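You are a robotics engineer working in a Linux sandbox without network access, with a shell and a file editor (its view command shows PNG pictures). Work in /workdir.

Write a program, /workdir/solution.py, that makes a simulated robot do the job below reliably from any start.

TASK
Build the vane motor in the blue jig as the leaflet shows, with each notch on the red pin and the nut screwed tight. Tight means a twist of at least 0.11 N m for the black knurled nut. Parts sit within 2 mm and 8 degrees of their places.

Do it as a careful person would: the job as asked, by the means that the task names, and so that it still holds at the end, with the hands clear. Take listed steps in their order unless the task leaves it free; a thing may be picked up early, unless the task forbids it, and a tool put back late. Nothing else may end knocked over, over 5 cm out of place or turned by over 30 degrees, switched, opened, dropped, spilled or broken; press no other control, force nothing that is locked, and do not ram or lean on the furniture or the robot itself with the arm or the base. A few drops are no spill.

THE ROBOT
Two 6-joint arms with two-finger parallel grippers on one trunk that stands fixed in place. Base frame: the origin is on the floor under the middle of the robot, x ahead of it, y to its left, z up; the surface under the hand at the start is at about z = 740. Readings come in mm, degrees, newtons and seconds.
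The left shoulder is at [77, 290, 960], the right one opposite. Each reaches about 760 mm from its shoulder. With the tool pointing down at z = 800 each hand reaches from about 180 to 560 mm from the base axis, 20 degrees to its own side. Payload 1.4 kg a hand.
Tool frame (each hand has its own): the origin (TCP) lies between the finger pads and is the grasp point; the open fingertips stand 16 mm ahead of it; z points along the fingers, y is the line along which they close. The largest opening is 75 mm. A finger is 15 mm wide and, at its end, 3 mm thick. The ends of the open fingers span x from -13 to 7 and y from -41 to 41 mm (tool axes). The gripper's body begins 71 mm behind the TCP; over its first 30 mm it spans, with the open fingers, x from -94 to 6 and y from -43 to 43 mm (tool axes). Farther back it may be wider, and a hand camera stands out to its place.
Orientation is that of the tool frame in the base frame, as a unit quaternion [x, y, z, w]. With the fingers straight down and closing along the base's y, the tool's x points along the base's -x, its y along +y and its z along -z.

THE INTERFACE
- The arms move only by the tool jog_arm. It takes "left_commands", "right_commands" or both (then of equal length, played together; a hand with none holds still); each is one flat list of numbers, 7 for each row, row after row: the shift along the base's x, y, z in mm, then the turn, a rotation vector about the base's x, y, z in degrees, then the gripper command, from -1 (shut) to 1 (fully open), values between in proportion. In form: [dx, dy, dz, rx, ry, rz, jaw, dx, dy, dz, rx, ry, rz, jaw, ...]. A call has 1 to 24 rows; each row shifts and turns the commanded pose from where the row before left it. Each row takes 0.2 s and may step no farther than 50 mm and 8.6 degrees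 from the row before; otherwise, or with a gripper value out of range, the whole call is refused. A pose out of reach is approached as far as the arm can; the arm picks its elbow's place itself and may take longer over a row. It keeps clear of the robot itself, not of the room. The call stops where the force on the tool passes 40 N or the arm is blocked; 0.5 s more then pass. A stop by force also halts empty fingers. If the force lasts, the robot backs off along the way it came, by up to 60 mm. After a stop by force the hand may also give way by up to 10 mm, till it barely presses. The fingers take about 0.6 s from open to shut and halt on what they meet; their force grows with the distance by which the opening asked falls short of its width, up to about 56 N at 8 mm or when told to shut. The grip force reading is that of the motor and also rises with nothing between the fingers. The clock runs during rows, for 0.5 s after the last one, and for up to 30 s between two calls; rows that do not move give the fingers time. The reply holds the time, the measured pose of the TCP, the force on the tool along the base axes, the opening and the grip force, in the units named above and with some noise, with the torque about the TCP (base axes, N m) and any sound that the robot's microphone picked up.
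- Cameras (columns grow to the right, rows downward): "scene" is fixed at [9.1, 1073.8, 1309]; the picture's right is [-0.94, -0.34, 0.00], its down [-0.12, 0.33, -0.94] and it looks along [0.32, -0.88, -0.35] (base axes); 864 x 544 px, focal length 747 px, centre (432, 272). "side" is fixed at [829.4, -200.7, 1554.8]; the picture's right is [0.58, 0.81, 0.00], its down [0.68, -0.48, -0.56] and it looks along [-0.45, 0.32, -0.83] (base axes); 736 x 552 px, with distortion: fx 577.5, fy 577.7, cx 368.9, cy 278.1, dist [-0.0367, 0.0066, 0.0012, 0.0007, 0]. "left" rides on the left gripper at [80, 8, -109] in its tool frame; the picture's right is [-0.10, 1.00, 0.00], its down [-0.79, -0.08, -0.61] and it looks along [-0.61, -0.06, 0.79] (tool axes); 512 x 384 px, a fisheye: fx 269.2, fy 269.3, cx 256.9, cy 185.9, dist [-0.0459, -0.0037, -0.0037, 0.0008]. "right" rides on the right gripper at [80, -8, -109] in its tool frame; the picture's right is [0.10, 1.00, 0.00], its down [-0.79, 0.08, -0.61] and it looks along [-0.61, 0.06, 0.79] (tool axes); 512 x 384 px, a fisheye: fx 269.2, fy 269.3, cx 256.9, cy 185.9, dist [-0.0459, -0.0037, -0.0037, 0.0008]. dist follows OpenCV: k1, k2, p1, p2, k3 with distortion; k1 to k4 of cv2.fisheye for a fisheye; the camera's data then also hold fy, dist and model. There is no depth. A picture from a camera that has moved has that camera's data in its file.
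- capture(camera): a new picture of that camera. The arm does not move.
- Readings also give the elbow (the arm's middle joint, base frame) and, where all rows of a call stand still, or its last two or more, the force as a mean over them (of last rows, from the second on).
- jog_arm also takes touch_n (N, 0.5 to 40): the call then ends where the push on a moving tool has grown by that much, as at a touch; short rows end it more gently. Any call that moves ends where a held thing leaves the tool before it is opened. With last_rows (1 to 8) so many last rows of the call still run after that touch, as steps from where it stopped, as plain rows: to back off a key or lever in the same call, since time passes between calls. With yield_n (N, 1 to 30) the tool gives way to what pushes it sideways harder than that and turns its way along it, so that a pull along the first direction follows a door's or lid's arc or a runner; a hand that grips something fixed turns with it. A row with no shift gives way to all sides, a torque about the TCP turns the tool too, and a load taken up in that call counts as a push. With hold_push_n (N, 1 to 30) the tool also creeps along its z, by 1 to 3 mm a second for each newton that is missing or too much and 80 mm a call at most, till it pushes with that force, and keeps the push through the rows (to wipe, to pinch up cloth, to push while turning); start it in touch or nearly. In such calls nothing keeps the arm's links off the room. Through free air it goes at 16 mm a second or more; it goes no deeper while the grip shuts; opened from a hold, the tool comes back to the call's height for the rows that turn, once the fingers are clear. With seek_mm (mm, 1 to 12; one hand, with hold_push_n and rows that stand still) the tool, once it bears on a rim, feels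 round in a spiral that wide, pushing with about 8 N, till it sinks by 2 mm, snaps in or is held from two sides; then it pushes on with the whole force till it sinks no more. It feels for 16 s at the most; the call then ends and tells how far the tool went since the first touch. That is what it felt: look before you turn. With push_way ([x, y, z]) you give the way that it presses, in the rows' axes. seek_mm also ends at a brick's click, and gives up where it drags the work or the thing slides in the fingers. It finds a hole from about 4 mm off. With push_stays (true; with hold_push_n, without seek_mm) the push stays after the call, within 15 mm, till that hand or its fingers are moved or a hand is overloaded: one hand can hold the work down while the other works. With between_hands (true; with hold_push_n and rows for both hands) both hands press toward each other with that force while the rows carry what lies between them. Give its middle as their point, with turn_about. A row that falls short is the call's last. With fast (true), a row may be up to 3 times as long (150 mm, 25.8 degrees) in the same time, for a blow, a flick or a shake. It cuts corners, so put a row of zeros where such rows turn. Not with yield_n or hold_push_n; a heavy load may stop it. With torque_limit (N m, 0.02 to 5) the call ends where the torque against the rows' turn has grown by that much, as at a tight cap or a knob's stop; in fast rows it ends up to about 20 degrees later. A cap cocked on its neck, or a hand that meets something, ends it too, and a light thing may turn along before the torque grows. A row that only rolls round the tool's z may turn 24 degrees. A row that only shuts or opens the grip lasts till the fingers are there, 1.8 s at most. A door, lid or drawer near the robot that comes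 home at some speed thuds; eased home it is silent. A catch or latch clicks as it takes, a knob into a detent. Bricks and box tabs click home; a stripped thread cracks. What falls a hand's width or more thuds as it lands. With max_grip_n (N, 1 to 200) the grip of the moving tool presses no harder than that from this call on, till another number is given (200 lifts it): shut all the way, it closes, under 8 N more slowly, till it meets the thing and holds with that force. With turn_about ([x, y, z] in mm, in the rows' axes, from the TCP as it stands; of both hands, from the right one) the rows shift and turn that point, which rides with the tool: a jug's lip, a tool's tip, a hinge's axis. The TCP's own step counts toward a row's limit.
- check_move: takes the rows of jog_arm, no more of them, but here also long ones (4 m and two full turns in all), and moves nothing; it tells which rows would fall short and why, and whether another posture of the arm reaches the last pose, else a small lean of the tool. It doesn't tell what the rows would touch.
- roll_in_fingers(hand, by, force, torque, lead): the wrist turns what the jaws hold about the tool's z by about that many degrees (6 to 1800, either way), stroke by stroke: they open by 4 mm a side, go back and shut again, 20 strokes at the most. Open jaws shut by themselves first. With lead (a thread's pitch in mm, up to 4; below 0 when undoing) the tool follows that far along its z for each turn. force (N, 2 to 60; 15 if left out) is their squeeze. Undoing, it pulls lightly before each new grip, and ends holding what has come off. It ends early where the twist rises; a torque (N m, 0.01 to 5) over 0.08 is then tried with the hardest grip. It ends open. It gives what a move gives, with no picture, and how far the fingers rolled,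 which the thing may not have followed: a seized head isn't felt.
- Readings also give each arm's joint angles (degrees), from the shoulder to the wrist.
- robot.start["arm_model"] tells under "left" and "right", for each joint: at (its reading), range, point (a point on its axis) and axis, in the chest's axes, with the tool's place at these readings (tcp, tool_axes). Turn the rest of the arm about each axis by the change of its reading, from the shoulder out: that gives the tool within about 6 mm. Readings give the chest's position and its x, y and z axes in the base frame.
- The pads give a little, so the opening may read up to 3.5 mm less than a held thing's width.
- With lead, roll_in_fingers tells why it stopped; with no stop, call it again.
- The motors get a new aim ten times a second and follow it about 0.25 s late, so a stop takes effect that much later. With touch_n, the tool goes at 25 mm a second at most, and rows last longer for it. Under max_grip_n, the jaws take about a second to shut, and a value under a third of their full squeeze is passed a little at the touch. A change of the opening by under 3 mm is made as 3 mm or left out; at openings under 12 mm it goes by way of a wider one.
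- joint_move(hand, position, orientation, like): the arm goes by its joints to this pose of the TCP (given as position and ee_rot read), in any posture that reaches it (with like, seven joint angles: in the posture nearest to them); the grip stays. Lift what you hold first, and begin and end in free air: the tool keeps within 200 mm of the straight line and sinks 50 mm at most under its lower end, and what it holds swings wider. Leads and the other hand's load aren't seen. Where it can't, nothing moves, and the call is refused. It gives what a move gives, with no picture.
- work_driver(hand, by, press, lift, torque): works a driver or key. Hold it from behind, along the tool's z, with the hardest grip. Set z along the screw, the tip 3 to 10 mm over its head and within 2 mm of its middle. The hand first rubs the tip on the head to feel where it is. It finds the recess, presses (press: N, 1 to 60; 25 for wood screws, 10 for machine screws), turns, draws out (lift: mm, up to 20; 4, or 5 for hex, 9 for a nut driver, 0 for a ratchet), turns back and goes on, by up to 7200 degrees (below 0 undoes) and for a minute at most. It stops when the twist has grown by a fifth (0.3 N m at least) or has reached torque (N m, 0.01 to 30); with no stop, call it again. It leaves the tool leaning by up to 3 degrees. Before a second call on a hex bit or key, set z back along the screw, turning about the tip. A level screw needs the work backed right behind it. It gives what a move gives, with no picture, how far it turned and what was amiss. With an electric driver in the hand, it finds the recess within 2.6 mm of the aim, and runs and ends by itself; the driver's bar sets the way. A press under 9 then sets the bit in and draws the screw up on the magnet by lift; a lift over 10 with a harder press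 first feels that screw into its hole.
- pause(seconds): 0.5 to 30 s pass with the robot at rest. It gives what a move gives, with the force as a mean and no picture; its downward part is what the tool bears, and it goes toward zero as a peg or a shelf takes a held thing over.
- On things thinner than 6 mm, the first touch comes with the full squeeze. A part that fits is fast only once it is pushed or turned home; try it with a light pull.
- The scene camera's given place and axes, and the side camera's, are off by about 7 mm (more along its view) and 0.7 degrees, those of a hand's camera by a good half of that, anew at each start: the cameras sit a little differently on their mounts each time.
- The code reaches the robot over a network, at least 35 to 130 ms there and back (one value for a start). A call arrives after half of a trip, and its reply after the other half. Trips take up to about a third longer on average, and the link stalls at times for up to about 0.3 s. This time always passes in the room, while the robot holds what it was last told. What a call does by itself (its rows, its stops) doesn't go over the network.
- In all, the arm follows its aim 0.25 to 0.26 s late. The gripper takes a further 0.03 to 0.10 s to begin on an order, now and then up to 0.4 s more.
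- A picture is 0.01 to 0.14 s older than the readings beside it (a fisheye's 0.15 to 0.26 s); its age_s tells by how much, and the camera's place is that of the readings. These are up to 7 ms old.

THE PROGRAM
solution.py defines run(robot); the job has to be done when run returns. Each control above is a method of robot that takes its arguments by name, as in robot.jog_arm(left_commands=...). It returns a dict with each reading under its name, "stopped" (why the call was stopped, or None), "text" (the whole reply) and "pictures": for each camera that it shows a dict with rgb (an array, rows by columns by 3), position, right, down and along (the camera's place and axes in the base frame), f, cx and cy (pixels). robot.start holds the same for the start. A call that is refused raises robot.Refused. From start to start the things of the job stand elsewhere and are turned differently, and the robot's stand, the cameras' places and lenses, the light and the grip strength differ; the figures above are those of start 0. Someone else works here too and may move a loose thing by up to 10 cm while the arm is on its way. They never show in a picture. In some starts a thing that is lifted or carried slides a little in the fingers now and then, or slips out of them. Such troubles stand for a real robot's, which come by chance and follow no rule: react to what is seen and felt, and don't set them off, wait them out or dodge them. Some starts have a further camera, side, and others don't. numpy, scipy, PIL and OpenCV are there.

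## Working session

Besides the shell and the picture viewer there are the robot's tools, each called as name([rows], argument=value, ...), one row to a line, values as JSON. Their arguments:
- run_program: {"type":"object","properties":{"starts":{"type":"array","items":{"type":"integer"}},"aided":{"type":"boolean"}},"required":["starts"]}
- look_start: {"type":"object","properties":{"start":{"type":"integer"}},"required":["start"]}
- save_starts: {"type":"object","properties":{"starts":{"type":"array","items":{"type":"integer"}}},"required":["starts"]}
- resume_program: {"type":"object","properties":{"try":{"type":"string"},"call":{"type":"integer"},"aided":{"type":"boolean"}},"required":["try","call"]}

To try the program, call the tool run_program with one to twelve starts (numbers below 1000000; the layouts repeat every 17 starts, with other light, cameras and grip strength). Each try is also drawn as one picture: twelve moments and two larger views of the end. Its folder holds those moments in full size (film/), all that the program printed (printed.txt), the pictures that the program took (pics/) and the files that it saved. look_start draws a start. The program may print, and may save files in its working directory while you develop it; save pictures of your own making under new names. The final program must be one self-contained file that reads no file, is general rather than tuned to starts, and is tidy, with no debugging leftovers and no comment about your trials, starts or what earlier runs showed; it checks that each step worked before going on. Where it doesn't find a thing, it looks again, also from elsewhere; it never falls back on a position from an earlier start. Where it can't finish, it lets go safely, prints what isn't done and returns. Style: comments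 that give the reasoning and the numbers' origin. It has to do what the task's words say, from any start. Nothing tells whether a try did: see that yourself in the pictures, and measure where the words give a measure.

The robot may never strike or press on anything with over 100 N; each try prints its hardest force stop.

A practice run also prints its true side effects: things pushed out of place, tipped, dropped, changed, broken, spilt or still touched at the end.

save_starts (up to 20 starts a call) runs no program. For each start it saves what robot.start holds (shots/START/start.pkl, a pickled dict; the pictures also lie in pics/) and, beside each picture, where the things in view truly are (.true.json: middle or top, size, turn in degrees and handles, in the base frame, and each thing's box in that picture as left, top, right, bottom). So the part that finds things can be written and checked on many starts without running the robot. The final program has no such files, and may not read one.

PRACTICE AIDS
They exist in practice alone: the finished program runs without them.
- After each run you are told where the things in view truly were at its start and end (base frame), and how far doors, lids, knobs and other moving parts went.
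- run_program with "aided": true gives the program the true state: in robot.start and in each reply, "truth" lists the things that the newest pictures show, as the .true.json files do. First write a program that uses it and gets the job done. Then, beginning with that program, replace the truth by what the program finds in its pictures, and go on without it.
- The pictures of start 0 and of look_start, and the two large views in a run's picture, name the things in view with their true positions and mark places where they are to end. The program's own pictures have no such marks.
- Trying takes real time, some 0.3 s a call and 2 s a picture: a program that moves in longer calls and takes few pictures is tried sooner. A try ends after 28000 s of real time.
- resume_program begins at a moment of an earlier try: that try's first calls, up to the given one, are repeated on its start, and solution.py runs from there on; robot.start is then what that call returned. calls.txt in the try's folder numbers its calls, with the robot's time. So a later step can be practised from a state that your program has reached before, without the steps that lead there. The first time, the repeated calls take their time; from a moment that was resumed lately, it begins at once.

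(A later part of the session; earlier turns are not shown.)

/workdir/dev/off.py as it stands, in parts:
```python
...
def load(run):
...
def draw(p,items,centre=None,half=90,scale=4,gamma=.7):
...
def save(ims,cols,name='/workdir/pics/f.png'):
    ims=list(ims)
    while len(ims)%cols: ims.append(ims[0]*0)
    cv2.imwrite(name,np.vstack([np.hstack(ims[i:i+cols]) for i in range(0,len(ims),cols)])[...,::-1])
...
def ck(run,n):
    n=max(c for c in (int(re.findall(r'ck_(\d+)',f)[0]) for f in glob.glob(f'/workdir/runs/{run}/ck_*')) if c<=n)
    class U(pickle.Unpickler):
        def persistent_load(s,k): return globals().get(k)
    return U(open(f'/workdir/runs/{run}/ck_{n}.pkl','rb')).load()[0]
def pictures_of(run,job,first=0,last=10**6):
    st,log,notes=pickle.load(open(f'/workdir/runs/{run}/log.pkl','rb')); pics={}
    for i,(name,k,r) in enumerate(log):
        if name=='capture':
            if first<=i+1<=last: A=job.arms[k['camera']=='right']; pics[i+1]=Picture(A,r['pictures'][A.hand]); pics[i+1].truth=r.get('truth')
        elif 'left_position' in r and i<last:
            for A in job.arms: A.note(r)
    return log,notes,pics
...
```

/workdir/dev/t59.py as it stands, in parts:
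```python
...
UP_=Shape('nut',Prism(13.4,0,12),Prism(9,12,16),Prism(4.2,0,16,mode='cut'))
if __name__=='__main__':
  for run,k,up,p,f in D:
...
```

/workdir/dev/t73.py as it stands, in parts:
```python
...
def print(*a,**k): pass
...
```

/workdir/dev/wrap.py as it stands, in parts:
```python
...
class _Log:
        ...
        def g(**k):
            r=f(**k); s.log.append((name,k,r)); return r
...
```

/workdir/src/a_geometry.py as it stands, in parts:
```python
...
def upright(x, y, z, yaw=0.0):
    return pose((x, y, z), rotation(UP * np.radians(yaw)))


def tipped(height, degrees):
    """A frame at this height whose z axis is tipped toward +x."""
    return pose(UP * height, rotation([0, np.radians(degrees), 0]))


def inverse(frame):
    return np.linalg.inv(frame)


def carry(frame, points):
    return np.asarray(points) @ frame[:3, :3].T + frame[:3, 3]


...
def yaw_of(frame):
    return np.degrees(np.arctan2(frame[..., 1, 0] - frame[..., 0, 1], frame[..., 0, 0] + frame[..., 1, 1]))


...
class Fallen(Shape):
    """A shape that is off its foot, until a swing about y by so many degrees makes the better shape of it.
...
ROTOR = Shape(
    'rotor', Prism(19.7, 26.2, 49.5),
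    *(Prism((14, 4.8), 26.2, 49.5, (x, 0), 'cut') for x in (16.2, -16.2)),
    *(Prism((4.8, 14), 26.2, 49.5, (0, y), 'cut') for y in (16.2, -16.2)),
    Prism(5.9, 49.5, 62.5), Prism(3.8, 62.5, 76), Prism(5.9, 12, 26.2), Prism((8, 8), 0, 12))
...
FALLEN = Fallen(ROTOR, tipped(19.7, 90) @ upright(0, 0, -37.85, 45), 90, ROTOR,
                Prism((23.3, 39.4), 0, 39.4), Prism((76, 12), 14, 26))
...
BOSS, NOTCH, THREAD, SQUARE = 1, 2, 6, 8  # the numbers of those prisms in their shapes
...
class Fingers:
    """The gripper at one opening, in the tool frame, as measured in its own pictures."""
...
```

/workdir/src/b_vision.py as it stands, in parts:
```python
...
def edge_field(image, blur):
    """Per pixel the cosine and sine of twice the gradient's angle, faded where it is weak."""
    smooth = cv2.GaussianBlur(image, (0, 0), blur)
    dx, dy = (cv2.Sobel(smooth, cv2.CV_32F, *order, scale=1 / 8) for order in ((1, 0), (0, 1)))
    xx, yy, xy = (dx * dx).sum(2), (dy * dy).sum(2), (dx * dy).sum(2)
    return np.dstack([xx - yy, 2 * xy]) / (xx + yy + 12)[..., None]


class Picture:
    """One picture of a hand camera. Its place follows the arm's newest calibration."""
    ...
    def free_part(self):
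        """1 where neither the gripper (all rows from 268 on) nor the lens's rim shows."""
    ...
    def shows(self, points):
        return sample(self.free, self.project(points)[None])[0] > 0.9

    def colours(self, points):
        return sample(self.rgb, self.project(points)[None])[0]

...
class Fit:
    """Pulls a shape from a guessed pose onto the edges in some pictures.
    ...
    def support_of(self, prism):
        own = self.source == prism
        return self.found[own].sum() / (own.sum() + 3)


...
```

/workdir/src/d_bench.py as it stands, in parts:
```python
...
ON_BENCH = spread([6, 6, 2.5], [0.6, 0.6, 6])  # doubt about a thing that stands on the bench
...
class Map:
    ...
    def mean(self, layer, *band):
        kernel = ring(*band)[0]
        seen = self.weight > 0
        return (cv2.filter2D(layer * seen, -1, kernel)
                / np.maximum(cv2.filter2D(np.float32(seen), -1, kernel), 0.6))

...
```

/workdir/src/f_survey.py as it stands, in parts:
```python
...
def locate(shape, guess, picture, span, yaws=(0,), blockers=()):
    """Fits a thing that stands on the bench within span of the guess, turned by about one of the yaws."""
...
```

```bash
cd /workdir && cut -c1-230 runs/036_start0/trace.txt
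```

```text
open 75 row jaw 75 yaw 0 lean 0 first bad x 165 [158. 171. 158. 225. 155. 263. 999. 999.] right hand would fall short: row 22, 23 (row 22: the arm would meet the robot's body; short by 5.0 mm and 0.0 
open 75 row jaw 37 yaw 0 lean 0 first bad x 165 [158. 171. 158. 225. 155. 263. 999. 999.] right hand would fall short: row 22, 23 (row 22: the arm would meet the robot's body; short by 5.0 mm and 0.0 
open 75 row jaw 75 yaw 0 lean -30 first bad x 160 [146. 157. 171. 229. 176. 270. 999. 999.] right hand would fall short: row 23 (row 23: the arm would meet the robot's body; short by 6.0 mm and 0.0 degr
open 75 row jaw 37 yaw 0 lean -30 first bad x 160 [146. 157. 171. 229. 176. 270. 999. 999.] right hand would fall short: row 23 (row 23: the arm would meet the robot's body; short by 6.0 mm and 0.0 degr
open 75 row jaw 75 yaw 25 lean 0 first bad x 190 [165. 177. 160. 221. 153. 251. 999. 999.] right hand would fall short: row 17, 18, 19, 20, 21, 22, 23 (row 17: the arm would meet the robot's body; shor
open 75 row jaw 37 yaw 25 lean 0 first bad x 190 [165. 177. 160. 221. 153. 251. 999. 999.] right hand would fall short: row 17, 18, 19, 20, 21, 22, 23 (row 17: the arm would meet the robot's body; shor
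open 75 row jaw 75 yaw 25 lean -30 first bad x 180 [149. 159. 167. 219. 167. 252. 999. 999.] right hand would fall short: row 19, 20, 21, 22, 23 (row 19: the arm would meet the robot's body; short by 5.0
open 75 row jaw 37 yaw 25 lean -30 first bad x 180 [149. 159. 167. 219. 167. 252. 999. 999.] right hand would fall short: row 19, 20, 21, 22, 23 (row 19: the arm would meet the robot's body; short by 5.0
open 75 row jaw 75 yaw 45 lean 0 first bad x 205 [169. 178. 160. 208. 152. 228. 999. 999.] right hand would fall short: row 14, 15, 16, 17, 18, 19, 20, 21, 22, 23 (row 14: the arm would meet the robot'
open 75 row jaw 37 yaw 45 lean 0 first bad x 205 [169. 178. 160. 208. 152. 228. 999. 999.] right hand would fall short: row 14, 15, 16, 17, 18, 19, 20, 21, 22, 23 (row 14: the arm would meet the robot'
open 75 row jaw 75 yaw 45 lean -30 first bad x 190 [149. 157. 158. 200. 156. 222. 999. 999.] right hand would fall short: row 17, 18, 19, 20, 21, 22, 23 (row 17: the arm would meet the robot's body; shor
open 75 row jaw 37 yaw 45 lean -30 first bad x 190 [149. 157. 158. 200. 156. 222. 999. 999.] right hand would fall short: row 17, 18, 19, 20, 21, 22, 23 (row 17: the arm would meet the robot's body; shor
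open 75 row jaw 75 yaw 70 lean 0 first bad x 220 [176. 181. 165. 188. 155. 192. 999. 999.] right hand would fall short: row 11, 12, 13, 14, 15, 16, 17, 18, 19, 20, 21, 22, 23 (row 11: the arm would mee
open 75 row jaw 37 yaw 70 lean 0 first bad x 220 [176. 181. 165. 188. 155. 192. 999. 999.] right hand would fall short: row 11, 12, 13, 14, 15, 16, 17, 18, 19, 20, 21, 22, 23 (row 11: the arm would mee
open 75 row jaw 75 yaw 70 lean -30 first bad x 210 [164. 168. 161. 181. 155. 186. 999. 999.] right hand would fall short: row 13, 14, 15, 16, 17, 18, 19, 20, 21, 22, 23 (row 13: the arm would meet the ro
open 75 row jaw 37 yaw 70 lean -30 first bad x 210 [164. 168. 161. 181. 155. 186. 999. 999.] right hand would fall short: row 13, 14, 15, 16, 17, 18, 19, 20, 21, 22, 23 (row 13: the arm would meet the ro
open 75 row jaw 75 yaw 90 lean 0 first bad x 220 [176. 176. 164. 164. 155. 155. 999. 999.] right hand would fall short: row 11, 12, 13, 14, 15, 16, 17, 18, 19, 20, 21, 22, 23 (row 11: the arm would mee
open 75 row jaw 37 yaw 90 lean 0 first bad x 220 [176. 176. 164. 164. 155. 155. 999. 999.] right hand would fall short: row 11, 12, 13, 14, 15, 16, 17, 18, 19, 20, 21, 22, 23 (row 11: the arm would mee
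open 75 row jaw 75 yaw 90 lean -30 first bad x 220 [176. 176. 164. 164. 155. 155. 999. 999.] right hand would fall short: row 11, 12, 13, 14, 15, 16, 17, 18, 19, 20, 21, 22, 23 (row 11: the arm would mee
open 75 row jaw 37 yaw 90 lean -30 first bad x 220 [176. 176. 164. 164. 155. 155. 999. 999.] right hand would fall short: row 11, 12, 13, 14, 15, 16, 17, 18, 19, 20, 21, 22, 23 (row 11: the arm would mee
open 75 row jaw 75 yaw 135 lean 0 first bad x 245 [219. 210. 210. 163. 206. 130. 999. 999.] right hand would fall short: row 6, 7, 8, 9, 10, 11, 12, 13, 14, 15, 16, 17, 18, 19, 20, 21, 22, 23 (row 6: th
open 75 row jaw 37 yaw 135 lean 0 first bad x 245 [219. 210. 210. 163. 206. 130. 999. 999.] right hand would fall short: row 6, 7, 8, 9, 10, 11, 12, 13, 14, 15, 16, 17, 18, 19, 20, 21, 22, 23 (row 6: th
open 75 row jaw 75 yaw 135 lean -30 first bad x 4 [218. 214. 193. 172. 182. 148. 999. 999.] right hand would fall short: row 5, 6, 7, 8, 9, 10, 11, 12, 13, 14, 15, 16, 17, 18, 19, 20, 21, 22, 23 (row 5:
open 75 row jaw 37 yaw 135 lean -30 first bad x 4 [218. 214. 193. 172. 182. 148. 999. 999.] right hand would fall short: row 5, 6, 7, 8, 9, 10, 11, 12, 13, 14, 15, 16, 17, 18, 19, 20, 21, 22, 23 (row 5:
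open 37 row jaw 75 yaw 0 lean 0 first bad x 165 [158. 171. 158. 225. 155. 263. 999. 999.] right hand would fall short: row 22, 23 (row 22: the arm would meet the robot's body; short by 5.0 mm and 0.0 
open 37 row jaw 37 yaw 0 lean 0 first bad x 165 [158. 171. 158. 225. 155. 263. 999. 999.] right hand would fall short: row 22, 23 (row 22: the arm would meet the robot's body; short by 5.0 mm and 0.0 
open 37 row jaw 75 yaw 0 lean -30 first bad x 160 [146. 157. 171. 229. 176. 270. 999. 999.] right hand would fall short: row 23 (row 23: the arm would meet the robot's body; short by 6.0 mm and 0.0 degr
open 37 row jaw 37 yaw 0 lean -30 first bad x 160 [146. 157. 171. 229. 176. 270. 999. 999.] right hand would fall short: row 23 (row 23: the arm would meet the robot's body; short by 6.0 mm and 0.0 degr
open 37 row jaw 75 yaw 25 lean 0 first bad x 185 [160. 172. 155. 216. 148. 246. 999. 999.] right hand would fall short: row 18, 19, 20, 21, 22, 23 (row 18: the arm would meet the robot's body; short by
open 37 row jaw 37 yaw 25 lean 0 first bad x 185 [160. 172. 155. 216. 148. 246. 999. 999.] right hand would fall short: row 18, 19, 20, 21, 22, 23 (row 18: the arm would meet the robot's body; short by
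open 37 row jaw 75 yaw 25 lean -30 first bad x 170 [139. 149. 157. 209. 157. 242. 999. 999.] right hand would fall short: row 21, 22, 23 (row 21: the arm would meet the robot's body; short by 5.0 mm and 
open 37 row jaw 37 yaw 25 lean -30 first bad x 170 [139. 149. 157. 209. 157. 242. 999. 999.] right hand would fall short: row 21, 22, 23 (row 21: the arm would meet the robot's body; short by 5.0 mm and 
open 37 row jaw 75 yaw 45 lean 0 first bad x 195 [159. 168. 150. 198. 142. 218. 999. 999.] right hand would fall short: row 16, 17, 18, 19, 20, 21, 22, 23 (row 16: the arm would meet the robot's body; 
open 37 row jaw 37 yaw 45 lean 0 first bad x 195 [159. 168. 150. 198. 142. 218. 999. 999.] right hand would fall short: row 16, 17, 18, 19, 20, 21, 22, 23 (row 16: the arm would meet the robot's body; 
open 37 row jaw 75 yaw 45 lean -30 first bad x 175 [134. 142. 143. 185. 141. 207. 999. 999.] right hand would fall short: row 20, 21, 22, 23 (row 20: the arm would meet the robot's body; short by 8.0 mm 
open 37 row jaw 37 yaw 45 lean -30 first bad x 175 [134. 142. 143. 185. 141. 207. 999. 999.] right hand would fall short: row 20, 21, 22, 23 (row 20: the arm would meet the robot's body; short by 8.0 mm 
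open 37 row jaw 75 yaw 70 lean 0 first bad x 200 [156. 161. 145. 168. 135. 172. 999. 999.] right hand would fall short: row 15, 16, 17, 18, 19, 20, 21, 22, 23 (row 15: the arm would meet the robot's bo
open 37 row jaw 37 yaw 70 lean 0 first bad x 200 [156. 161. 145. 168. 135. 172. 999. 999.] right hand would fall short: row 15, 16, 17, 18, 19, 20, 21, 22, 23 (row 15: the arm would meet the robot's bo
open 37 row jaw 75 yaw 70 lean -30 first bad x 190 [144. 148. 141. 161. 135. 166. 999. 999.] right hand would fall short: row 17, 18, 19, 20, 21, 22, 23 (row 17: the arm would meet the robot's body; shor
open 37 row jaw 37 yaw 70 lean -30 first bad x 190 [144. 148. 141. 161. 135. 166. 999. 999.] right hand would fall short: row 17, 18, 19, 20, 21, 22, 23 (row 17: the arm would meet the robot's body; shor
open 37 row jaw 75 yaw 90 lean 0 first bad x 205 [161. 161. 149. 149. 140. 140. 999. 999.] right hand would fall short: row 14, 15, 16, 17, 18, 19, 20, 21, 22, 23 (row 14: the arm would meet the robot'
open 37 row jaw 37 yaw 90 lean 0 first bad x 205 [161. 161. 149. 149. 140. 140. 999. 999.] right hand would fall short: row 14, 15, 16, 17, 18, 19, 20, 21, 22, 23 (row 14: the arm would meet the robot'
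open 37 row jaw 75 yaw 90 lean -30 first bad x 205 [161. 161. 149. 149. 140. 140. 999. 999.] right hand would fall short: row 14, 15, 16, 17, 18, 19, 20, 21, 22, 23 (row 14: the arm would meet the robot'
open 37 row jaw 37 yaw 90 lean -30 first bad x 205 [161. 161. 149. 149. 140. 140. 999. 999.] right hand would fall short: row 14, 15, 16, 17, 18, 19, 20, 21, 22, 23 (row 14: the arm would meet the robot'
open 37 row jaw 75 yaw 135 lean 0 first bad x 245 [219. 210. 210. 163. 206. 130. 999. 999.] right hand would fall short: row 6, 7, 8, 9, 10, 11, 12, 13, 14, 15, 16, 17, 18, 19, 20, 21, 22, 23 (row 6: th
open 37 row jaw 37 yaw 135 lean 0 first bad x 245 [219. 210. 210. 163. 206. 130. 999. 999.] right hand would fall short: row 6, 7, 8, 9, 10, 11, 12, 13, 14, 15, 16, 17, 18, 19, 20, 21, 22, 23 (row 6: th
open 37 row jaw 75 yaw 135 lean -30 first bad x 245 [224. 216. 197. 156. 187. 121. 999. 999.] right hand would fall short: row 6, 7, 8, 9, 10, 11, 12, 13, 14, 15, 16, 17, 18, 19, 20, 21, 22, 23 (row 6: th
open 37 row jaw 37 yaw 135 lean -30 first bad x 245 [224. 216. 197. 156. 187. 121. 999. 999.] right hand would fall short: row 6, 7, 8, 9, 10, 11, 12, 13, 14, 15, 16, 17, 18, 19, 20, 21, 22, 23 (row 6: th
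```

```bash
cd /workdir && grep -n "" runs/035_start225/trace.txt | sed -n '/== rotor off/,/== vane/p' | cut -c1-260 | head -150
```

```text
154:== rotor off its foot call 120 left (0, 1.0) cost 9.2 at [243. 184.] to [232. 148. 740.] yaws [78, -90]
155:   ends -101 0.68 [np.float64(0.75), np.float64(0.5)]
156:   ends 79 0.55 [np.float64(0.7), np.float64(0.5)]
157:   check rotor 161 0.68 [ 0.9 -1.3  0.8  0.3 -0.1  0.7] z 740.8 notch 0.33
158:   ends -102 0.54 [np.float64(0.71), np.float64(0.52)]
159:   ends 78 0.52 [np.float64(0.86), np.float64(0.43)]
160:   check rotor 204 0.54 [ 0.5  1.5 -2.6  0.1 -0.2 -0.9] z 738.1 notch 0.21
161:Trying again, because the rotor is not where it was.
162:!! the rotor is not where it was
163:     rotor [221.5 -56. ] 0.37 [(0.47, 22), (0.0, 0)]  0.11
164:     rotor [176.5  64. ] 0.36 [(0.5, 42), (0.37, 41)]  0.29
165:     rotor [335.5 188.5] 0.35 [(0.4, 46), (0.25, 0)]  0.18
166:    fallen rotor [242.5 179.5] 1.15 [(0.4, -31), (0.49, 81)] [0.38 0.68] 0.77
167:    fallen rotor [374.5  10. ] 1.06 [(0.49, -21), (0.55, 6)] [0.51 0.58] 0.48
168:    fallen rotor [187.   50.5] 0.97 [(0.45, 19), (0.47, -36)] [0.33 0.3 ] -0.26
169:== rotor off its foot call 132 right (12, 2.0) cost 10.9 at [242. 180.] to [ 376. -104.  740.] yaws [-180, 90]
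170:   drift 0.4 30
171:   ends 79 0.8 [np.float64(0.86), np.float64(0.23)]
172:   ends -100 0.84 [np.float64(0.86), np.float64(0.29)]
173:   check rotor 226 0.84 [  -2.6    5.8    1.1   -0.4   -0.4 -100.4] z 741.1 notch 0.81
174:!! STOP call 139 out of reach ['right hand out of reach, approached as far as the arm can: row 5 (row 5: the arm would meet the other arm; short by 3.0 mm and 8.0 degrees)']
175:Trying again, because the right arm fell short: out of reach.
176:!! the right arm fell short: out of reach
177:== rotor off its foot call 141 left (0, 1.0) cost 9.2 at [240. 185.] to [232. 148. 740.] yaws [80, -90]
178:   ends -102 0.68 [np.float64(0.82), np.float64(0.44)]
179:   ends 76 0.66 [np.float64(0.87), np.float64(0.36)]
180:   check rotor 163 0.68 [ 2.7 -3.2 -1.1  0.3 -0.1 -1.1] z 740.0 notch 0.14
181:   ends -102 0.57 [np.float64(0.86), np.float64(0.39)]
182:   ends 76 0.56 [np.float64(0.82), np.float64(0.42)]
183:   check rotor 206 0.57 [-0.  -1.3  1.9  0.1 -0.1 -0.3] z 741.9 notch 0.29
184:   at [-0.3  2.3 -0.2] [0.2 0.4 0.1]
185:   gripped 39.3 54.7
186:   held 171 0.51 [-0.8 -0.2 -0.5  0.  -1.1 -0.2] total [-0.6 -0.2 -0.2  0.7 -0.9  0. ]  0.51
187:   held 182 0.57 [-0.3 -0.2 -0.2  0.   0.8 -0.2] total [-0.1 -0.2  0.1  0.7  1.1  0. ] anew 0.52
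188:  set down [ 2.4 -2.7  2.2 -0.5 -0.5  0.2] [-1.0, -0.3, 11.7] [ 50.  18. 138.  16.  91. -39.]
189:== rotor off its foot call 155 left (-30, -1.5) cost 6.1 at [234. 145.] to [232.  56. 778.] yaws [90, -90]
190:   check holder 323 0.93 [ 1.3 -2.5  0.5  0.4 -0.   0.5] z 740.5 notch 0.9
191:   ends 91 0.69 [np.float64(0.64), np.float64(0.45)]
192:   ends -89 0.71 [np.float64(0.86), np.float64(0.46)]
193:   check rotor 156 0.71 [  -2.1    2.8   -0.8   -0.     0.3 -179.7] z 741.4 notch 0.4
194:== rotor off its foot call 158 right (12, 2.0) cost 10.2 at [232. 148.] to [ 376. -104.  740.] yaws [91, 90]
195:   check holder 0 0.0 [-14. -14.   0.   0.   0.   0.] z 740.5 notch 0.0
196:   ends -91 0.54 [np.float64(0.86), np.float64(0.04)]
197:   ends 92 0.56 [np.float64(0.48), np.float64(0.48)]
198:   check rotor 175 0.54 [-0.7  4.7  1.7 -0.1  0.  -1.8] z 743.1 notch 0.09
199:Trying again, because the rotor is not where it was.
200:!! the rotor is not where it was
201:     rotor [334. 181.] 0.37 [(0.48, 80), (0.3, 0)]  0.26
202:     rotor [460. 166.] 0.3 [(0.47, 70), (0.0, 0)]  0.04
203:     rotor [341.5  11.5] 0.27 [(0.46, -1), (0.36, 52)]  0.18
204:    fallen rotor [233.5 145. ] 1.13 [(0.79, 90), (0.72, 90)] [0.71 0.7 ] 0.86
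205:    fallen rotor [365.5  -3.5] 1.04 [(0.55, -4), (0.53, -14)] [0.43 0.43] 0.04
206:    fallen rotor [188.5  47.5] 1.0 [(0.38, 18), (0.53, 6)] [0.38 0.31] -0.12
207:== rotor off its foot call 169 left (-30, -1.5) cost 10.1 at [234. 147.] to [232.  56. 778.] yaws [90, -90]
208:   check holder 316 0.94 [-0.1  0.1 -0.1  0.4 -0.   0. ] z 740.3 notch 0.9
209:   ends 90 0.78 [np.float64(0.82), np.float64(0.59)]
210:   ends -89 0.71 [np.float64(0.86), np.float64(0.54)]
211:   check rotor 158 0.78 [-1.4  0.9 -0.5  0.1  0.   0.5] z 739.5 notch 0.56
212:   ends 90 0.77 [np.float64(0.8), np.float64(0.69)]
213:   ends -91 0.72 [np.float64(0.83), np.float64(0.23)]
214:   check rotor 179 0.77 [ 1.2 -0.4  1.5  0.4  0.  -0.2] z 741.0 notch 0.33
215:   at [ 0.2  3.3 -1. ] [0.2 0.3 0.1]
216:   at [-0.2 -0.1 -1.2] [ 0.4 -0.7  0. ]
217:   gripped 39.3 54.7
218:   held 153 0.61 [ 0.7  0.1  0.6  0.2 -1.1  0. ] total [ 0.9  0.1 -0.5 -0.5 -0.8 -0.5]  0.61
219:  set down [-0.8 -6.   1.7 -2.  -0.9 -1.3] [-0.9, 1.7, 6.5] [ 31.  19. 164. -50.  39. -41.]
220:== rotor call 182 left (0, 1.0) cost 0.1 at [232.  69.] to [332. 106. 748.] yaws [26, 74]
221:   check holder 365 0.92 [-0.6 -1.8  1.2 -0.2 -0.1 -0.3] z 741.5 notch 0.85
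222:   check cylinder 184 0.9 [-0.6 -0.3  1.2 -0.2 -0.1 -2. ] z 741.2 notch 0.33
223:   check rotor 177 0.82 [-0.2  2.6 -0.6  0.   0.1 31.1] z 740.3 notch 0.64
224:   check rotor 203 0.77 [ 0.5  0.7  0.9  0.2 -0.1  0.9] z 741.2 notch 0.29
225:   at [-1.   0.4 -0. ] [0.1 0.  0.1]
226:   gripped 39.1 55.2
227:   held 181 0.69 [-0.2 -0.2 -0.2  0.5 -0.7 -0.6] total [-2.  -0.2  0.1  0.6 -0.6 -0.5]  0.69
228:   held 179 0.74 [ 0.4 -0.2 -0.   0.2  0.1  0.8] total [-1.6 -0.3  0.   0.8 -0.5  0.3]  0.68
229:   jig 464 0.91 [ 0.3 -0.6  0.6 -0.2 -0.1  0.5] tilt 0.19
230:   held 179 0.74 [ 0.2 -0.1 -0.2  0.2 -0.1  0.4] total [-1.8 -0.3 -0.1  0.9 -0.7 -0.1]  0.72
231:   jig 464 0.88 [ 0.1 -0.1 -0.5  0.  -0.2  0. ] tilt 0.31
232:  over 26 [-0.4  0.8 31.8  0.1  0.1  0.6] [0. 0.]  
233:  peck [-0.8 -2.2 19.8 -1.   0.6 -0.2] [-0.8, 0.1, -1.9]
234:  lower [-0.5 -0.7  6.4 -0.1  0.2  0.2] [-0.2, 0.4, -1.9]
235:  lower [-0.4 -0.3 -1.   0.1  0.1 -0.1] [-0.8, -0.9, 3.6]
236:   held 182 0.75 [-0.3 -0.  -0.3  0.2 -0.7 -0.1] total [-2.3 -0.2 -0.2  0.8 -1.3 -0.6]  0.67
237:   jig 467 0.88 [-0.2 -0.6  0.4  0.1  0.1 -0.2] tilt 0.17
238:   jig 580 0.84 [-0.4  0.1  0.1  0.2 -0.1 -0.3] tilt 0.24
239:  placed 188 0.73 [ 0.   0.1 -0.1  0.1 -0.4 -0.4] [([350.0, 100.0, 786.0], 0.0, 0)]
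240:== cylinder call 200 right (-24, -1.0) cost 10.8 at [178.  15.] to [268. 208. 740.] yaws [16, -174]
241:   check holder 124 0.84 [-0.8  7.2  0.   0.   0.   0.7] z 741.6 notch 0.0
242:   check cylinder 233 0.97 [-1.4  5.7  2.5  0.2  0.1 -7.2] z 743.7 notch 0.43
243:   check cylinder 266 0.92 [ 1.9  0.8 -0.8  0.3  0.   0.7] z 742.9 notch 0.73
244:   at [-1.8 -0.6 -0.9] [0.1 0.1 0.3]
245:   gripped 56.8 55.0
246:   held 231 0.96 [ 0.3 -0.  -0.  -0.2 -0.  -0.5] total [-1.4 -0.  -1.5 -0.3 -0.1 -0.2]  0.96
247:!! STOP call 210 out of reach ["right hand out of reach, approached as far as the arm can: row 9 (row 9: the arm would meet the robot's body; short by 18.0 mm and 0.0 degrees)"]
248:!! STOP call 210 it found no way there; nothing moved ["right hand out of reach, approached as far as the arm can: row 9 (row 9: the arm would meet the robot's body; short by 18.0 mm and 0.0 degrees)"]
249:Trying again, because the right arm fell short: out of reach.
250:!! the right arm fell short: out of reach
251:  set down [ 1.2  0.5 -1.2 -0.2 -0.5  0.2] [-1.7, 0.5, 3.6] [ 47.  35. 121.  17. 114. -99.]
252:== cylinder call 215 left (0, 1.0) cost 0.2 at [ 377. -103.] to [332. 106. 774.] yaws [-168, 74]
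253:   drift 0.8 50
254:   drift 0.5 50
255:   check holder 323 0.86 [ 1.4 -8.  -2.3  0.2  0.3 -0.8] z 739.3 notch 0.74
256:   check bearing 222 0.61 [ 1.8 -2.1 -2.1  0.  -0.1 -0. ] z 737.9 notch 0.79
257:   check cylinder 286 0.93 [-0.7 -7.   0.7  0.1  0.1  1.3] z 739.5 notch 0.57
258:   check cylinder 300 0.9 [-1.3 -0.1 -0.   0.1  0.  -0.7] z 739.5 notch 0.6
259:   at [ 1.3 -3.  -3. ] [ 0.3  0.3 -0.1]
260:   at [ 1.  -2.6 -2.1] [0.5 0.4 0.1]
261:   gripped 57.0 54.9
262:   held 262 0.82 [ 0.3 -0.  -0.3  0.  -0.2 -0.4] total [ 0.6 -0.  -2.8 -0.3 -0.  -0.2]  0.82
263:   held 258 0.88 [ 0.1  0.1 -0.1  0.2 -0.  -0. ] total [ 0.6  0.  -2.8 -0.1 -0.1 -0.2]  0.88
264:   jig 547 0.81 [ 0.4 -0.5  0.4  0.1 -0.2  0.3] tilt 0.17
265:   held 262 0.79 [-0.   0.  -0.   0.1  0.  -0.1] total [ 0.6 -0.  -2.8 -0.2 -0.  -0.3]  0.79
266:   jig 480 0.87 [-0.2 -0.1  0.2 -0.1  0.1 -0. ] tilt 0.13
267:  over 33 [-0.5  0.2 37.1  0.4 -0.2 -0. ] [0. 0.]  
268:  peck [ 0.4  1.4 25.6  1.5 -0.9 -0. ] [-3.6, 0.7, -1.1]
269:  lower [ 0.3  1.  11.5  0.3 -0.1  0. ] [0.1, 0.1, -0.4]
270:  lower [ 0.   0.9 -0.7  0.1  0.   0.1] [-0.4, 0.2, 3.2]
271:   held 261 0.78 [ 0.   0.  -0.   0.2  0.  -0.2] total [ 0.6 -0.  -2.8 -0.   0.  -0.4]  0.78
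272:   jig 420 0.88 [-0.2 -0.4 -0.2  0.  -0.1  0.2] tilt 0.22
273:   jig 514 0.76 [-0.6 -0.   0.7 -0.1  0.1 -0.2] tilt 0.18
274:  placed 228 0.93 [-0.7  0.4 -0.6 -0.1 -0.2 -0.7] [([349.0, 100.0, 786.0], -90.0, 0)]
275:== vane call 243 left (0, 3) cost 0.9 at [287. -23.] to [346. 106. 774.] yaws [-96, 1]
```

```bash
cd /workdir && cat > dev/t80.py <<'E'
exec(open('/workdir/dev/off.py').read())
# collects pictures of fallen rotors with a fitted frame and the true heading of the thread
out=[]
for run in ['026_start137','029_start174','030_start182','031_start182','034_start213','035_start225','035_start230']:
    cks=sorted(int(re.findall(r'ck_(\d+)',f)[0]) for f in glob.glob(f'/workdir/runs/{run}/ck_*'))
    job=ck(run,cks[0] if run!='031_start182' else cks[0])
    for a in job.arms: a.bend=29
    log,notes,pics=pictures_of(run,job)
    for c,p in pics.items():
        t=[t for t in (p.truth or []) if 'rotor' in t['name'] and t['tilt']>80 and t['centre'][2]<762]
        if not t: continue
        t=t[0]; jig=job.bench.calibration.jig
        out.append((run,c,t,jig,p.arm.hand,p.lens,p.camera,p.tool,p.fingers.half*2))
    print(run,len(out),flush=True)
pickle.dump(out,open('/workdir/dev/fallen.pkl','wb'))
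E
python3 dev/t80.py; python3 - <<'E'
import pickle,numpy as np
for r,c,t,jig,h,l,cam,tool,o in pickle.load(open('/workdir/dev/fallen.pkl','rb')):
    d=np.linalg.norm(cam[:3,3]-t['centre'])
    if d<260: print(r,c,t['centre'],t['yaw'],jig[:2,3].round(),h,round(d),o, {k:v for k,v in t.items() if k not in('centre','yaw','name','tilt')} if c in(86,) else '')
E
```

```text
026_start137 24Traceback (most recent call last):
  File "/workdir/dev/t80.py", line 6, in <module>
    job=ck(run,cks[0] if run!='031_start182' else cks[0])
               ~~~^^^
IndexError: list index out of range
Traceback (most recent call last):
  File "<stdin>", line 2, in <module>
FileNotFoundError: [Errno 2] No such file or directory: '/workdir/dev/fallen.pkl'
```

```bash
cd /workdir && ls runs/029_start174 runs/030_start182 runs/031_start182 runs/034_start213| grep -v pics | tr '\n' ' '; sed -i "s/for run in \[.*\]:/for run in ['026_start137','030_start182','031_start182','034_start213','035_start225','035_start230']:/" dev/t80.py; python3 dev/t80.py; python3 - <<'E'
import pickle,numpy as np
for r,c,t,jig,h,l,cam,tool,o in pickle.load(open('/workdir/dev/fallen.pkl','rb')):
    d=np.linalg.norm(cam[:3,3]-t['centre'])
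    if d<260: print(r,c,t['centre'],t['yaw'],jig[:2,3].round(),h,round(d),o, {k:v for k,v in t.items() if k not in('centre','yaw','name','tilt')} if c in(86,) else '')
E
```

```text
runs/029_start174: calls.txt film film.png log.pkl printed.txt solution.py trace.txt  runs/030_start182: calls.txt ck_36.pkl ck_47.pkl ck_57.pkl ck_64.pkl ck_76.pkl film film.png log.pkl printed.txt solution.py trace.txt  runs/031_start182: calls.txt ck_101.pkl ck_113.pkl ck_121.pkl ck_133.pkl ck_150.pkl ck_157.pkl ck_168.pkl ck_176.pkl ck_200.pkl ck_210.pkl ck_237.pkl ck_248.pkl ck_274.pkl ck_282.pkl ck_291.pkl ck_298.pkl ck_320.pkl ck_334.pkl ck_356.pkl ck_371.pkl ck_391.pkl ck_404.pkl ck_76.pkl ck_88.pkl film film.png log.pkl printed.txt solution.py trace.txt  runs/034_start213: calls.txt ck_36.pkl ck_46.pkl ck_57.pkl ck_65.pkl ck_77.pkl ck_87.pkl film film.png log.pkl printed.txt solution.py trace.txt 026_start137 24
030_start182 50
031_start182 61
034_start213 65
035_start225 129
035_start230 133
026_start137 90 [554.0, -98.0, 760.0] 16.0 [505. 107.] right 243 75.0 
026_start137 95 [554.0, -98.0, 760.0] 16.0 [505. 107.] left 240 75.0 
026_start137 102 [554.0, -98.0, 760.0] 16.0 [505. 107.] left 241 75.0 
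026_start137 114 [554.0, -98.0, 760.0] 16.0 [505. 107.] left 234 75.0 
030_start182 79 [430.0, -216.0, 760.0] -46.0 [546. 158.] right 214 75.1 
030_start182 81 [430.0, -216.0, 760.0] -46.0 [546. 158.] right 214 75.1 
030_start182 83 [430.0, -216.0, 760.0] -46.0 [546. 158.] right 214 75.1 
030_start182 88 [430.0, -216.0, 760.0] -46.0 [546. 158.] right 237 75.1 
030_start182 90 [430.0, -216.0, 760.0] -46.0 [546. 158.] right 247 75.1 
030_start182 99 [430.0, -216.0, 760.0] -46.0 [546. 158.] left 260 75.1 
030_start182 122 [430.0, -216.0, 760.0] -46.0 [546. 158.] right 258 75.1 
031_start182 3 [430.0, -216.0, 760.0] -46.0 [546. 158.] right 213 75.1 
031_start182 5 [430.0, -216.0, 760.0] -46.0 [546. 158.] right 213 75.1 
031_start182 10 [430.0, -216.0, 760.0] -46.0 [546. 158.] right 237 75.1 
031_start182 12 [430.0, -216.0, 760.0] -46.0 [546. 158.] right 247 75.1 
031_start182 14 [430.0, -216.0, 760.0] -46.0 [546. 158.] right 216 75.1 
031_start182 16 [430.0, -216.0, 760.0] -46.0 [546. 158.] right 173 53.0 
031_start182 21 [431.0, -217.0, 760.0] -46.0 [546. 158.] right 138 39.4 
031_start182 27 [381.0, -160.0, 760.0] -1.0 [546. 158.] right 236 75.1 
031_start182 29 [381.0, -160.0, 760.0] -1.0 [546. 158.] right 189 53.0 
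031_start182 32 [383.0, -160.0, 760.0] -2.0 [546. 158.] right 150 39.4 
034_start213 79 [187.0, -37.0, 760.0] -154.0 [343. 106.] left 221 75.1 
034_start213 83 [187.0, -37.0, 760.0] -154.0 [343. 106.] right 213 74.7 
034_start213 85 [187.0, -37.0, 760.0] -154.0 [343. 106.] right 246 74.7 
035_start225 15 [263.0, 179.0, 760.0] -13.0 [332. 106.] left 198 75.0 
035_start225 28 [263.0, 179.0, 760.0] -13.0 [332. 106.] right 215 75.0 
035_start225 30 [263.0, 179.0, 760.0] -13.0 [332. 106.] right 215 75.0 
035_start225 41 [263.0, 179.0, 760.0] -13.0 [332. 106.] left 253 75.0 
035_start225 43 [263.0, 179.0, 760.0] -13.0 [332. 106.] left 228 75.0 
035_start225 45 [263.0, 179.0, 760.0] -13.0 [332. 106.] left 221 75.0 
035_start225 47 [263.0, 179.0, 760.0] -13.0 [332. 106.] left 253 75.0 
035_start225 49 [263.0, 179.0, 760.0] -13.0 [332. 106.] left 251 75.0 
035_start225 51 [263.0, 179.0, 760.0] -13.0 [332. 106.] left 236 75.0 
035_start225 53 [263.0, 179.0, 760.0] -13.0 [332. 106.] left 197 75.0 
035_start225 66 [263.0, 179.0, 760.0] -13.0 [332. 106.] right 216 75.0 
035_start225 68 [263.0, 179.0, 760.0] -13.0 [332. 106.] right 216 75.0 
035_start225 79 [263.0, 179.0, 760.0] -13.0 [332. 106.] left 254 75.0 
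035_start225 84 [263.0, 179.0, 760.0] -13.0 [332. 106.] left 208 42.0 
035_start225 86 [263.0, 179.0, 760.0] -13.0 [332. 106.] left 197 42.2 {'size': [40.0, 40.0, 76.0], 'foot_top_z': [735.0, 785.0]}
035_start225 92 [263.0, 179.0, 760.0] -13.0 [332. 106.] left 199 26.8 
035_start225 94 [263.0, 179.0, 760.0] -13.0 [332. 106.] left 244 26.8 
035_start225 96 [263.0, 179.0, 760.0] -13.0 [332. 106.] left 207 26.8 
035_start225 98 [263.0, 179.0, 760.0] -13.0 [332. 106.] left 203 26.8 
035_start225 101 [263.0, 179.0, 760.0] -13.0 [332. 106.] left 222 74.7 
035_start225 103 [263.0, 179.0, 760.0] -13.0 [332. 106.] left 210 74.7 
035_start225 105 [263.0, 179.0, 760.0] -13.0 [332. 106.] left 132 71.6 
035_start225 108 [263.0, 179.0, 760.0] -13.0 [332. 106.] left 121 57.2 
035_start225 110 [263.0, 179.0, 760.0] -13.0 [332. 106.] left 243 57.2 
035_start225 112 [263.0, 179.0, 760.0] -13.0 [332. 106.] left 235 57.2 
035_start225 117 [263.0, 179.0, 760.0] -13.0 [332. 106.] left 201 57.2 
035_start225 120 [263.0, 179.0, 760.0] -13.0 [332. 106.] left 217 75.0 
035_start225 122 [263.0, 179.0, 760.0] -13.0 [332. 106.] left 217 75.0 
035_start225 124 [263.0, 179.0, 760.0] -13.0 [332. 106.] left 173 53.0 
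035_start225 128 [263.0, 179.0, 760.0] -13.0 [332. 106.] left 234 75.0 
035_start225 130 [263.0, 179.0, 760.0] -13.0 [332. 106.] left 242 75.0 
035_start225 132 [263.0, 179.0, 760.0] -13.0 [332. 106.] left 237 75.0 
035_start225 136 [263.0, 179.0, 760.0] -13.0 [332. 106.] right 203 75.0 
035_start225 138 [263.0, 179.0, 760.0] -13.0 [332. 106.] right 203 75.0 
035_start225 145 [263.0, 179.0, 760.0] -13.0 [332. 106.] left 219 75.0 
035_start225 147 [263.0, 179.0, 760.0] -13.0 [332. 106.] left 175 53.0 
035_start225 150 [260.0, 180.0, 760.0] -13.0 [332. 106.] left 145 39.3 
035_start225 158 [252.0, 146.0, 760.0] 178.0 [332. 106.] left 229 75.0 
035_start225 161 [252.0, 146.0, 760.0] 178.0 [332. 106.] right 214 75.0 
035_start225 165 [252.0, 146.0, 760.0] 178.0 [332. 106.] left 230 75.0 
035_start225 167 [252.0, 146.0, 760.0] 178.0 [332. 106.] left 243 75.0 
035_start225 169 [252.0, 146.0, 760.0] 178.0 [332. 106.] left 239 75.0 
035_start225 171 [252.0, 146.0, 760.0] 178.0 [332. 106.] left 229 75.0 
035_start225 173 [252.0, 146.0, 760.0] 178.0 [332. 106.] left 180 53.0 
035_start225 177 [252.0, 146.0, 760.0] 178.0 [332. 106.] left 143 39.3 
035_start230 82 [201.0, -166.0, 760.0] 157.0 [342. 106.] left 226 75.0 
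035_start230 88 [201.0, -166.0, 760.0] 157.0 [342. 106.] right 220 74.7 
035_start230 90 [201.0, -166.0, 760.0] 157.0 [342. 106.] right 236 74.7 
```

```bash
cd /workdir && cat > dev/t81.py <<'E'
exec(open('/workdir/dev/off.py').read())
D=pickle.load(open('/workdir/dev/fallen.pkl','rb'))
class A: pass
def pic(row):
    r,c,t,jig,h,l,cam,tool,o=row
    p=Picture.__new__(Picture); a=A(); a.eye=lambda: inverse(tool)@cam; a.hand=h; p.arm=a; p.lens=l; p.rgb=l['rgb'].astype(np.float32); p.fingers=Fingers(o); p.edges=edge_field(p.rgb,.9); p.free=p.free_part(); p.camera,p.tool=cam,tool
    return p
SEL=[('026_start137',90),('026_start137',102),('031_start182',14),('031_start182',16),('031_start182',27),('031_start182',29),('034_start213',79),('034_start213',83),('035_start225',122),('035_start225',124),('035_start225',138),('035_start225',158),('035_start225',161),('035_start225',171),('035_start225',173),('035_start230',82),('035_start230',88),('035_start230',90)]
OFF={'026_start137':(5,7),'030_start182':(-4,8),'031_start182':(-4,8),'034_start213':(-7,6),'035_start225':(-18,6),'035_start230':(-8,6)}
def guess(row):
    t=row[2]; return upright(t['centre'][0]+OFF[row[0]][0],t['centre'][1]+OFF[row[0]][1],740,t['yaw']+90)
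if __name__=='__main__':
    ims=[]
    for row in D:
        if row[:2] in SEL:
            p=pic(row); g=guess(row); fit=locate(FALLEN,g,p,16,(-6,0,6))
            im=draw(p,[],carry(fit.frame,[0,0,20]),65,2,1.0); cv2.putText(im,f'{row[0][-3:]} {row[1]} {fit.support:.2f}',(3,14),0,.5,(255,255,0),1); ims.append(im)
    save(ims,6)
E
python3 dev/t81.py | grep -v ends
```

```text
(no output)
```

View /workdir/pics/f.png

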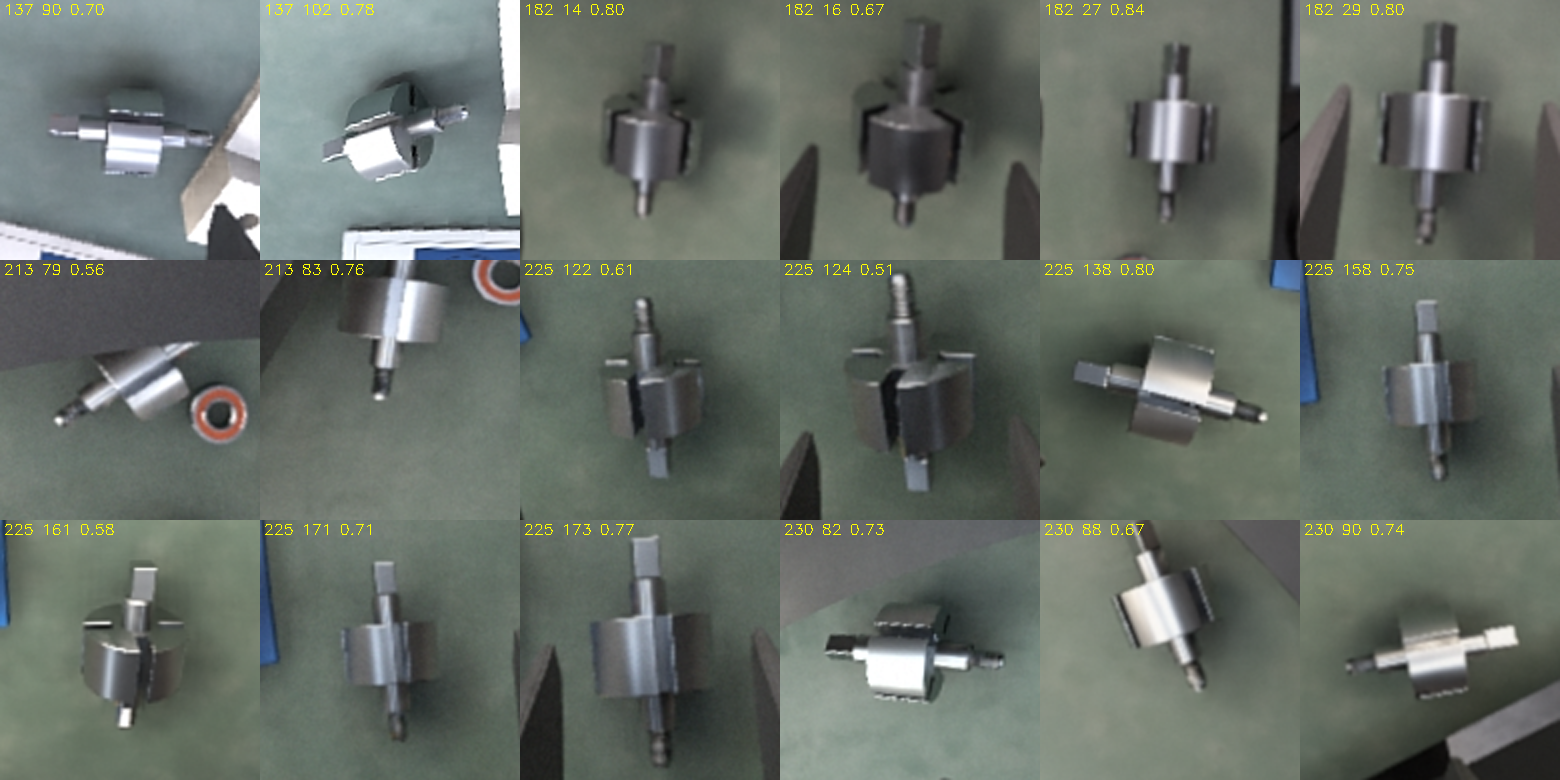

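```bash
cd /workdir && cat > dev/t82.py <<'E'
import sys; __name__='x'
exec(open('/workdir/dev/t81.py').read())
print0=print
def print(*a,**k): pass
ROLLS=[Fallen(ROTOR, tipped(19.7, 90) @ upright(0, 0, -37.85, roll), 90, ROTOR, *FALLEN.prisms) for roll in range(0,90,10)]
ims=[]; t0=time.time()
for row in D:
    if np.linalg.norm(row[6][:3,3]-row[2]['centre'])>262 or row[8]<50 or row[0]=='030_start182' or (row[0]=='035_start225' and row[1]<120): continue
    p=pic(row); g=guess(row)
    if p.shows(carry(g,FALLEN.points)).mean()<.8: continue
    f0=locate(FALLEN,g,p,16,(-6,0,6)); base=f0.frame if f0.frame[:3,0]@g[:3,0]>0 else f0.frame@upright(0,0,0,180)
    res=[]
    for yaw in (0,180):
        fits=[Fit(s,base@upright(0,0,0,yaw),[p],ON_BENCH) for s in ROLLS]
        k=int(np.argmax([f.support for f in fits])); f=fits[k]
        # evenness along the end
        z=np.arange(27.5,36,.5); tex=[]
        for sgn in (1,-1):
            eye=carry(inverse(f.frame),p.camera[:3,3])-[0,0,19.7]; eye[0]=0; eye/=np.linalg.norm(eye); side=np.cross(eye,[1,0,0])
            c=np.array([p.colours(carry(f.frame,np.c_[sgn*z,0*z,0*z+19.7]+eye*3.8+side*s)).mean(1) for s in (-1.5,0,1.5)])
            tex.append(np.log(c+10).std(1).mean())
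        res.append((k*10,round(f.support,2),round(f.support_of(THREAD),2),round(f.support_of(SQUARE),2),np.round(tex,2)))
    print0(row[0][-3:],row[1],'old',round(f0.support,2),round(yaw_of(f0.frame)),'| yaw',round(yaw_of(base)),[(a,float(b),float(c),float(d)) for a,b,c,d,_ in res],'diff',round(sum(res[0][1:4])-sum(res[1][1:4]),2),'tex',res[0][4])
print0(time.time()-t0)
E
python3 dev/t82.py
```

```text
137 90 old 0.7 108 | yaw 108 [(50, 0.85, 0.76, 0.71), (40, 0.82, 0.74, 0.55)] diff 0.21 tex [0.08 0.02]
137 95 old 0.76 109 | yaw 109 [(30, 0.84, 0.5, 0.25), (60, 0.84, 0.0, 0.5)] diff 0.25 tex [0.06 0.  ]
137 102 old 0.78 107 | yaw 107 [(40, 0.83, 0.39, 0.73), (50, 0.84, 0.63, 0.44)] diff 0.04 tex [0.1  0.02]
182 3 old 0.81 46 | yaw 46 [(60, 0.81, 0.86, 0.88), (30, 0.66, 0.86, 0.54)] diff 0.49 tex [0.12 0.01]
182 5 old 0.78 46 | yaw 46 [(40, 0.79, 0.86, 0.9), (20, 0.68, 0.82, 0.64)] diff 0.41 tex [0.2  0.01]
182 10 old 0.78 45 | yaw 45 [(50, 0.77, 0.7, 0.61), (40, 0.79, 0.67, 0.6)] diff 0.02 tex [0.08 0.06]
182 12 old 0.67 46 | yaw 46 [(0, 0.84, 0.83, 0.68), (70, 0.75, 0.65, 0.76)] diff 0.19 tex [0.1 0.1]
182 14 old 0.8 45 | yaw 45 [(50, 0.77, 0.74, 0.55), (40, 0.68, 0.0, 0.5)] diff 0.88 tex [0.07 0.02]
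182 16 old 0.67 45 | yaw 45 [(50, 0.69, 0.82, 0.59), (40, 0.62, 0.29, 0.44)] diff 0.75 tex [0.08 0.02]
182 27 old 0.84 90 | yaw 90 [(40, 0.87, 0.86, 0.86), (80, 0.77, 0.18, 0.77)] diff 0.87 tex [0.19 0.06]
182 29 old 0.8 90 | yaw 90 [(40, 0.79, 0.78, 0.86), (0, 0.69, 0.29, 0.69)] diff 0.76 tex [0.11 0.05]
213 79 old 0.56 -60 | yaw -60 [(0, 0.61, 0.62, 0.0), (60, 0.62, 0.23, 0.64)] diff -0.26 tex [0.15 0.02]
213 83 old 0.76 -62 | yaw -62 [(30, 0.8, 0.86, 0.0), (10, 0.74, 0.0, 0.46)] diff 0.46 tex [0.17 0.  ]
213 85 old 0.7 115 | yaw -65 [(20, 0.68, 0.13, 0.87), (80, 0.72, 0.85, 0.21)] diff -0.1 tex [0.06 0.02]
225 122 old 0.61 77 | yaw 77 [(10, 0.76, 0.87, 0.38), (80, 0.77, 0.75, 0.77)] diff -0.28 tex [0.02 0.11]
225 124 old 0.51 76 | yaw 76 [(0, 0.64, 0.82, 0.53), (80, 0.7, 0.85, 0.79)] diff -0.35 tex [0.04 0.05]
225 128 old 0.76 78 | yaw 78 [(20, 0.85, 0.84, 0.64), (70, 0.85, 0.83, 0.46)] diff 0.19 tex [0.01 0.14]
225 130 old 0.59 80 | yaw 80 [(0, 0.72, 0.73, 0.64), (20, 0.64, 0.68, 0.63)] diff 0.14 tex [0.03 0.09]
225 132 old 0.71 76 | yaw 76 [(10, 0.81, 0.86, 0.55), (80, 0.79, 0.8, 0.73)] diff -0.1 tex [0.02 0.07]
225 136 old 0.81 79 | yaw 79 [(20, 0.89, 0.86, 0.31), (70, 0.95, 0.86, 0.79)] diff -0.54 tex [0.02 0.08]
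225 138 old 0.8 79 | yaw 79 [(20, 0.89, 0.86, 0.31), (70, 0.91, 0.86, 0.64)] diff -0.35 tex [0.02 0.13]
225 145 old 0.66 76 | yaw 76 [(10, 0.78, 0.87, 0.69), (80, 0.77, 0.82, 0.77)] diff -0.02 tex [0.01 0.05]
225 147 old 0.54 -102 | yaw 78 [(10, 0.68, 0.82, 0.58), (70, 0.68, 0.85, 0.87)] diff -0.32 tex [0.04 0.05]
225 158 old 0.75 -91 | yaw -91 [(80, 0.83, 0.86, 0.31), (10, 0.82, 0.55, 0.79)] diff -0.16 tex [0.01 0.25]
225 161 old 0.58 -93 | yaw -93 [(20, 0.7, 0.85, 0.53), (70, 0.66, 0.57, 0.79)] diff 0.06 tex [0.02 0.07]
225 165 old 0.68 -92 | yaw -92 [(70, 0.73, 0.7, 0.48), (70, 0.8, 0.65, 0.83)] diff -0.37 tex [0.03 0.16]
225 167 old 0.67 -90 | yaw -90 [(20, 0.77, 0.86, 0.53), (70, 0.84, 0.82, 0.88)] diff -0.38 tex [0.   0.14]
225 169 old 0.64 -91 | yaw -91 [(20, 0.77, 0.67, 0.42), (70, 0.68, 0.24, 0.54)] diff 0.4 tex [0.02 0.06]
225 171 old 0.71 -89 | yaw -89 [(80, 0.79, 0.86, 0.54), (60, 0.82, 0.77, 0.74)] diff -0.14 tex [0.02 0.1 ]
225 173 old 0.77 90 | yaw -90 [(10, 0.78, 0.83, 0.58), (10, 0.81, 0.8, 0.81)] diff -0.23 tex [0.02 0.13]
230 82 old 0.73 68 | yaw -112 [(50, 0.75, 0.61, 0.5), (50, 0.82, 0.42, 0.82)] diff -0.2 tex [0.05 0.12]
230 88 old 0.67 -112 | yaw -112 [(40, 0.68, 0.8, 0.32), (70, 0.66, 0.41, 0.57)] diff 0.16 tex [0.04 0.17]
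230 90 old 0.74 -111 | yaw -111 [(70, 0.78, 0.86, 0.38), (60, 0.81, 0.76, 0.81)] diff -0.36 tex [0.   0.07]
37.248196840286255
```

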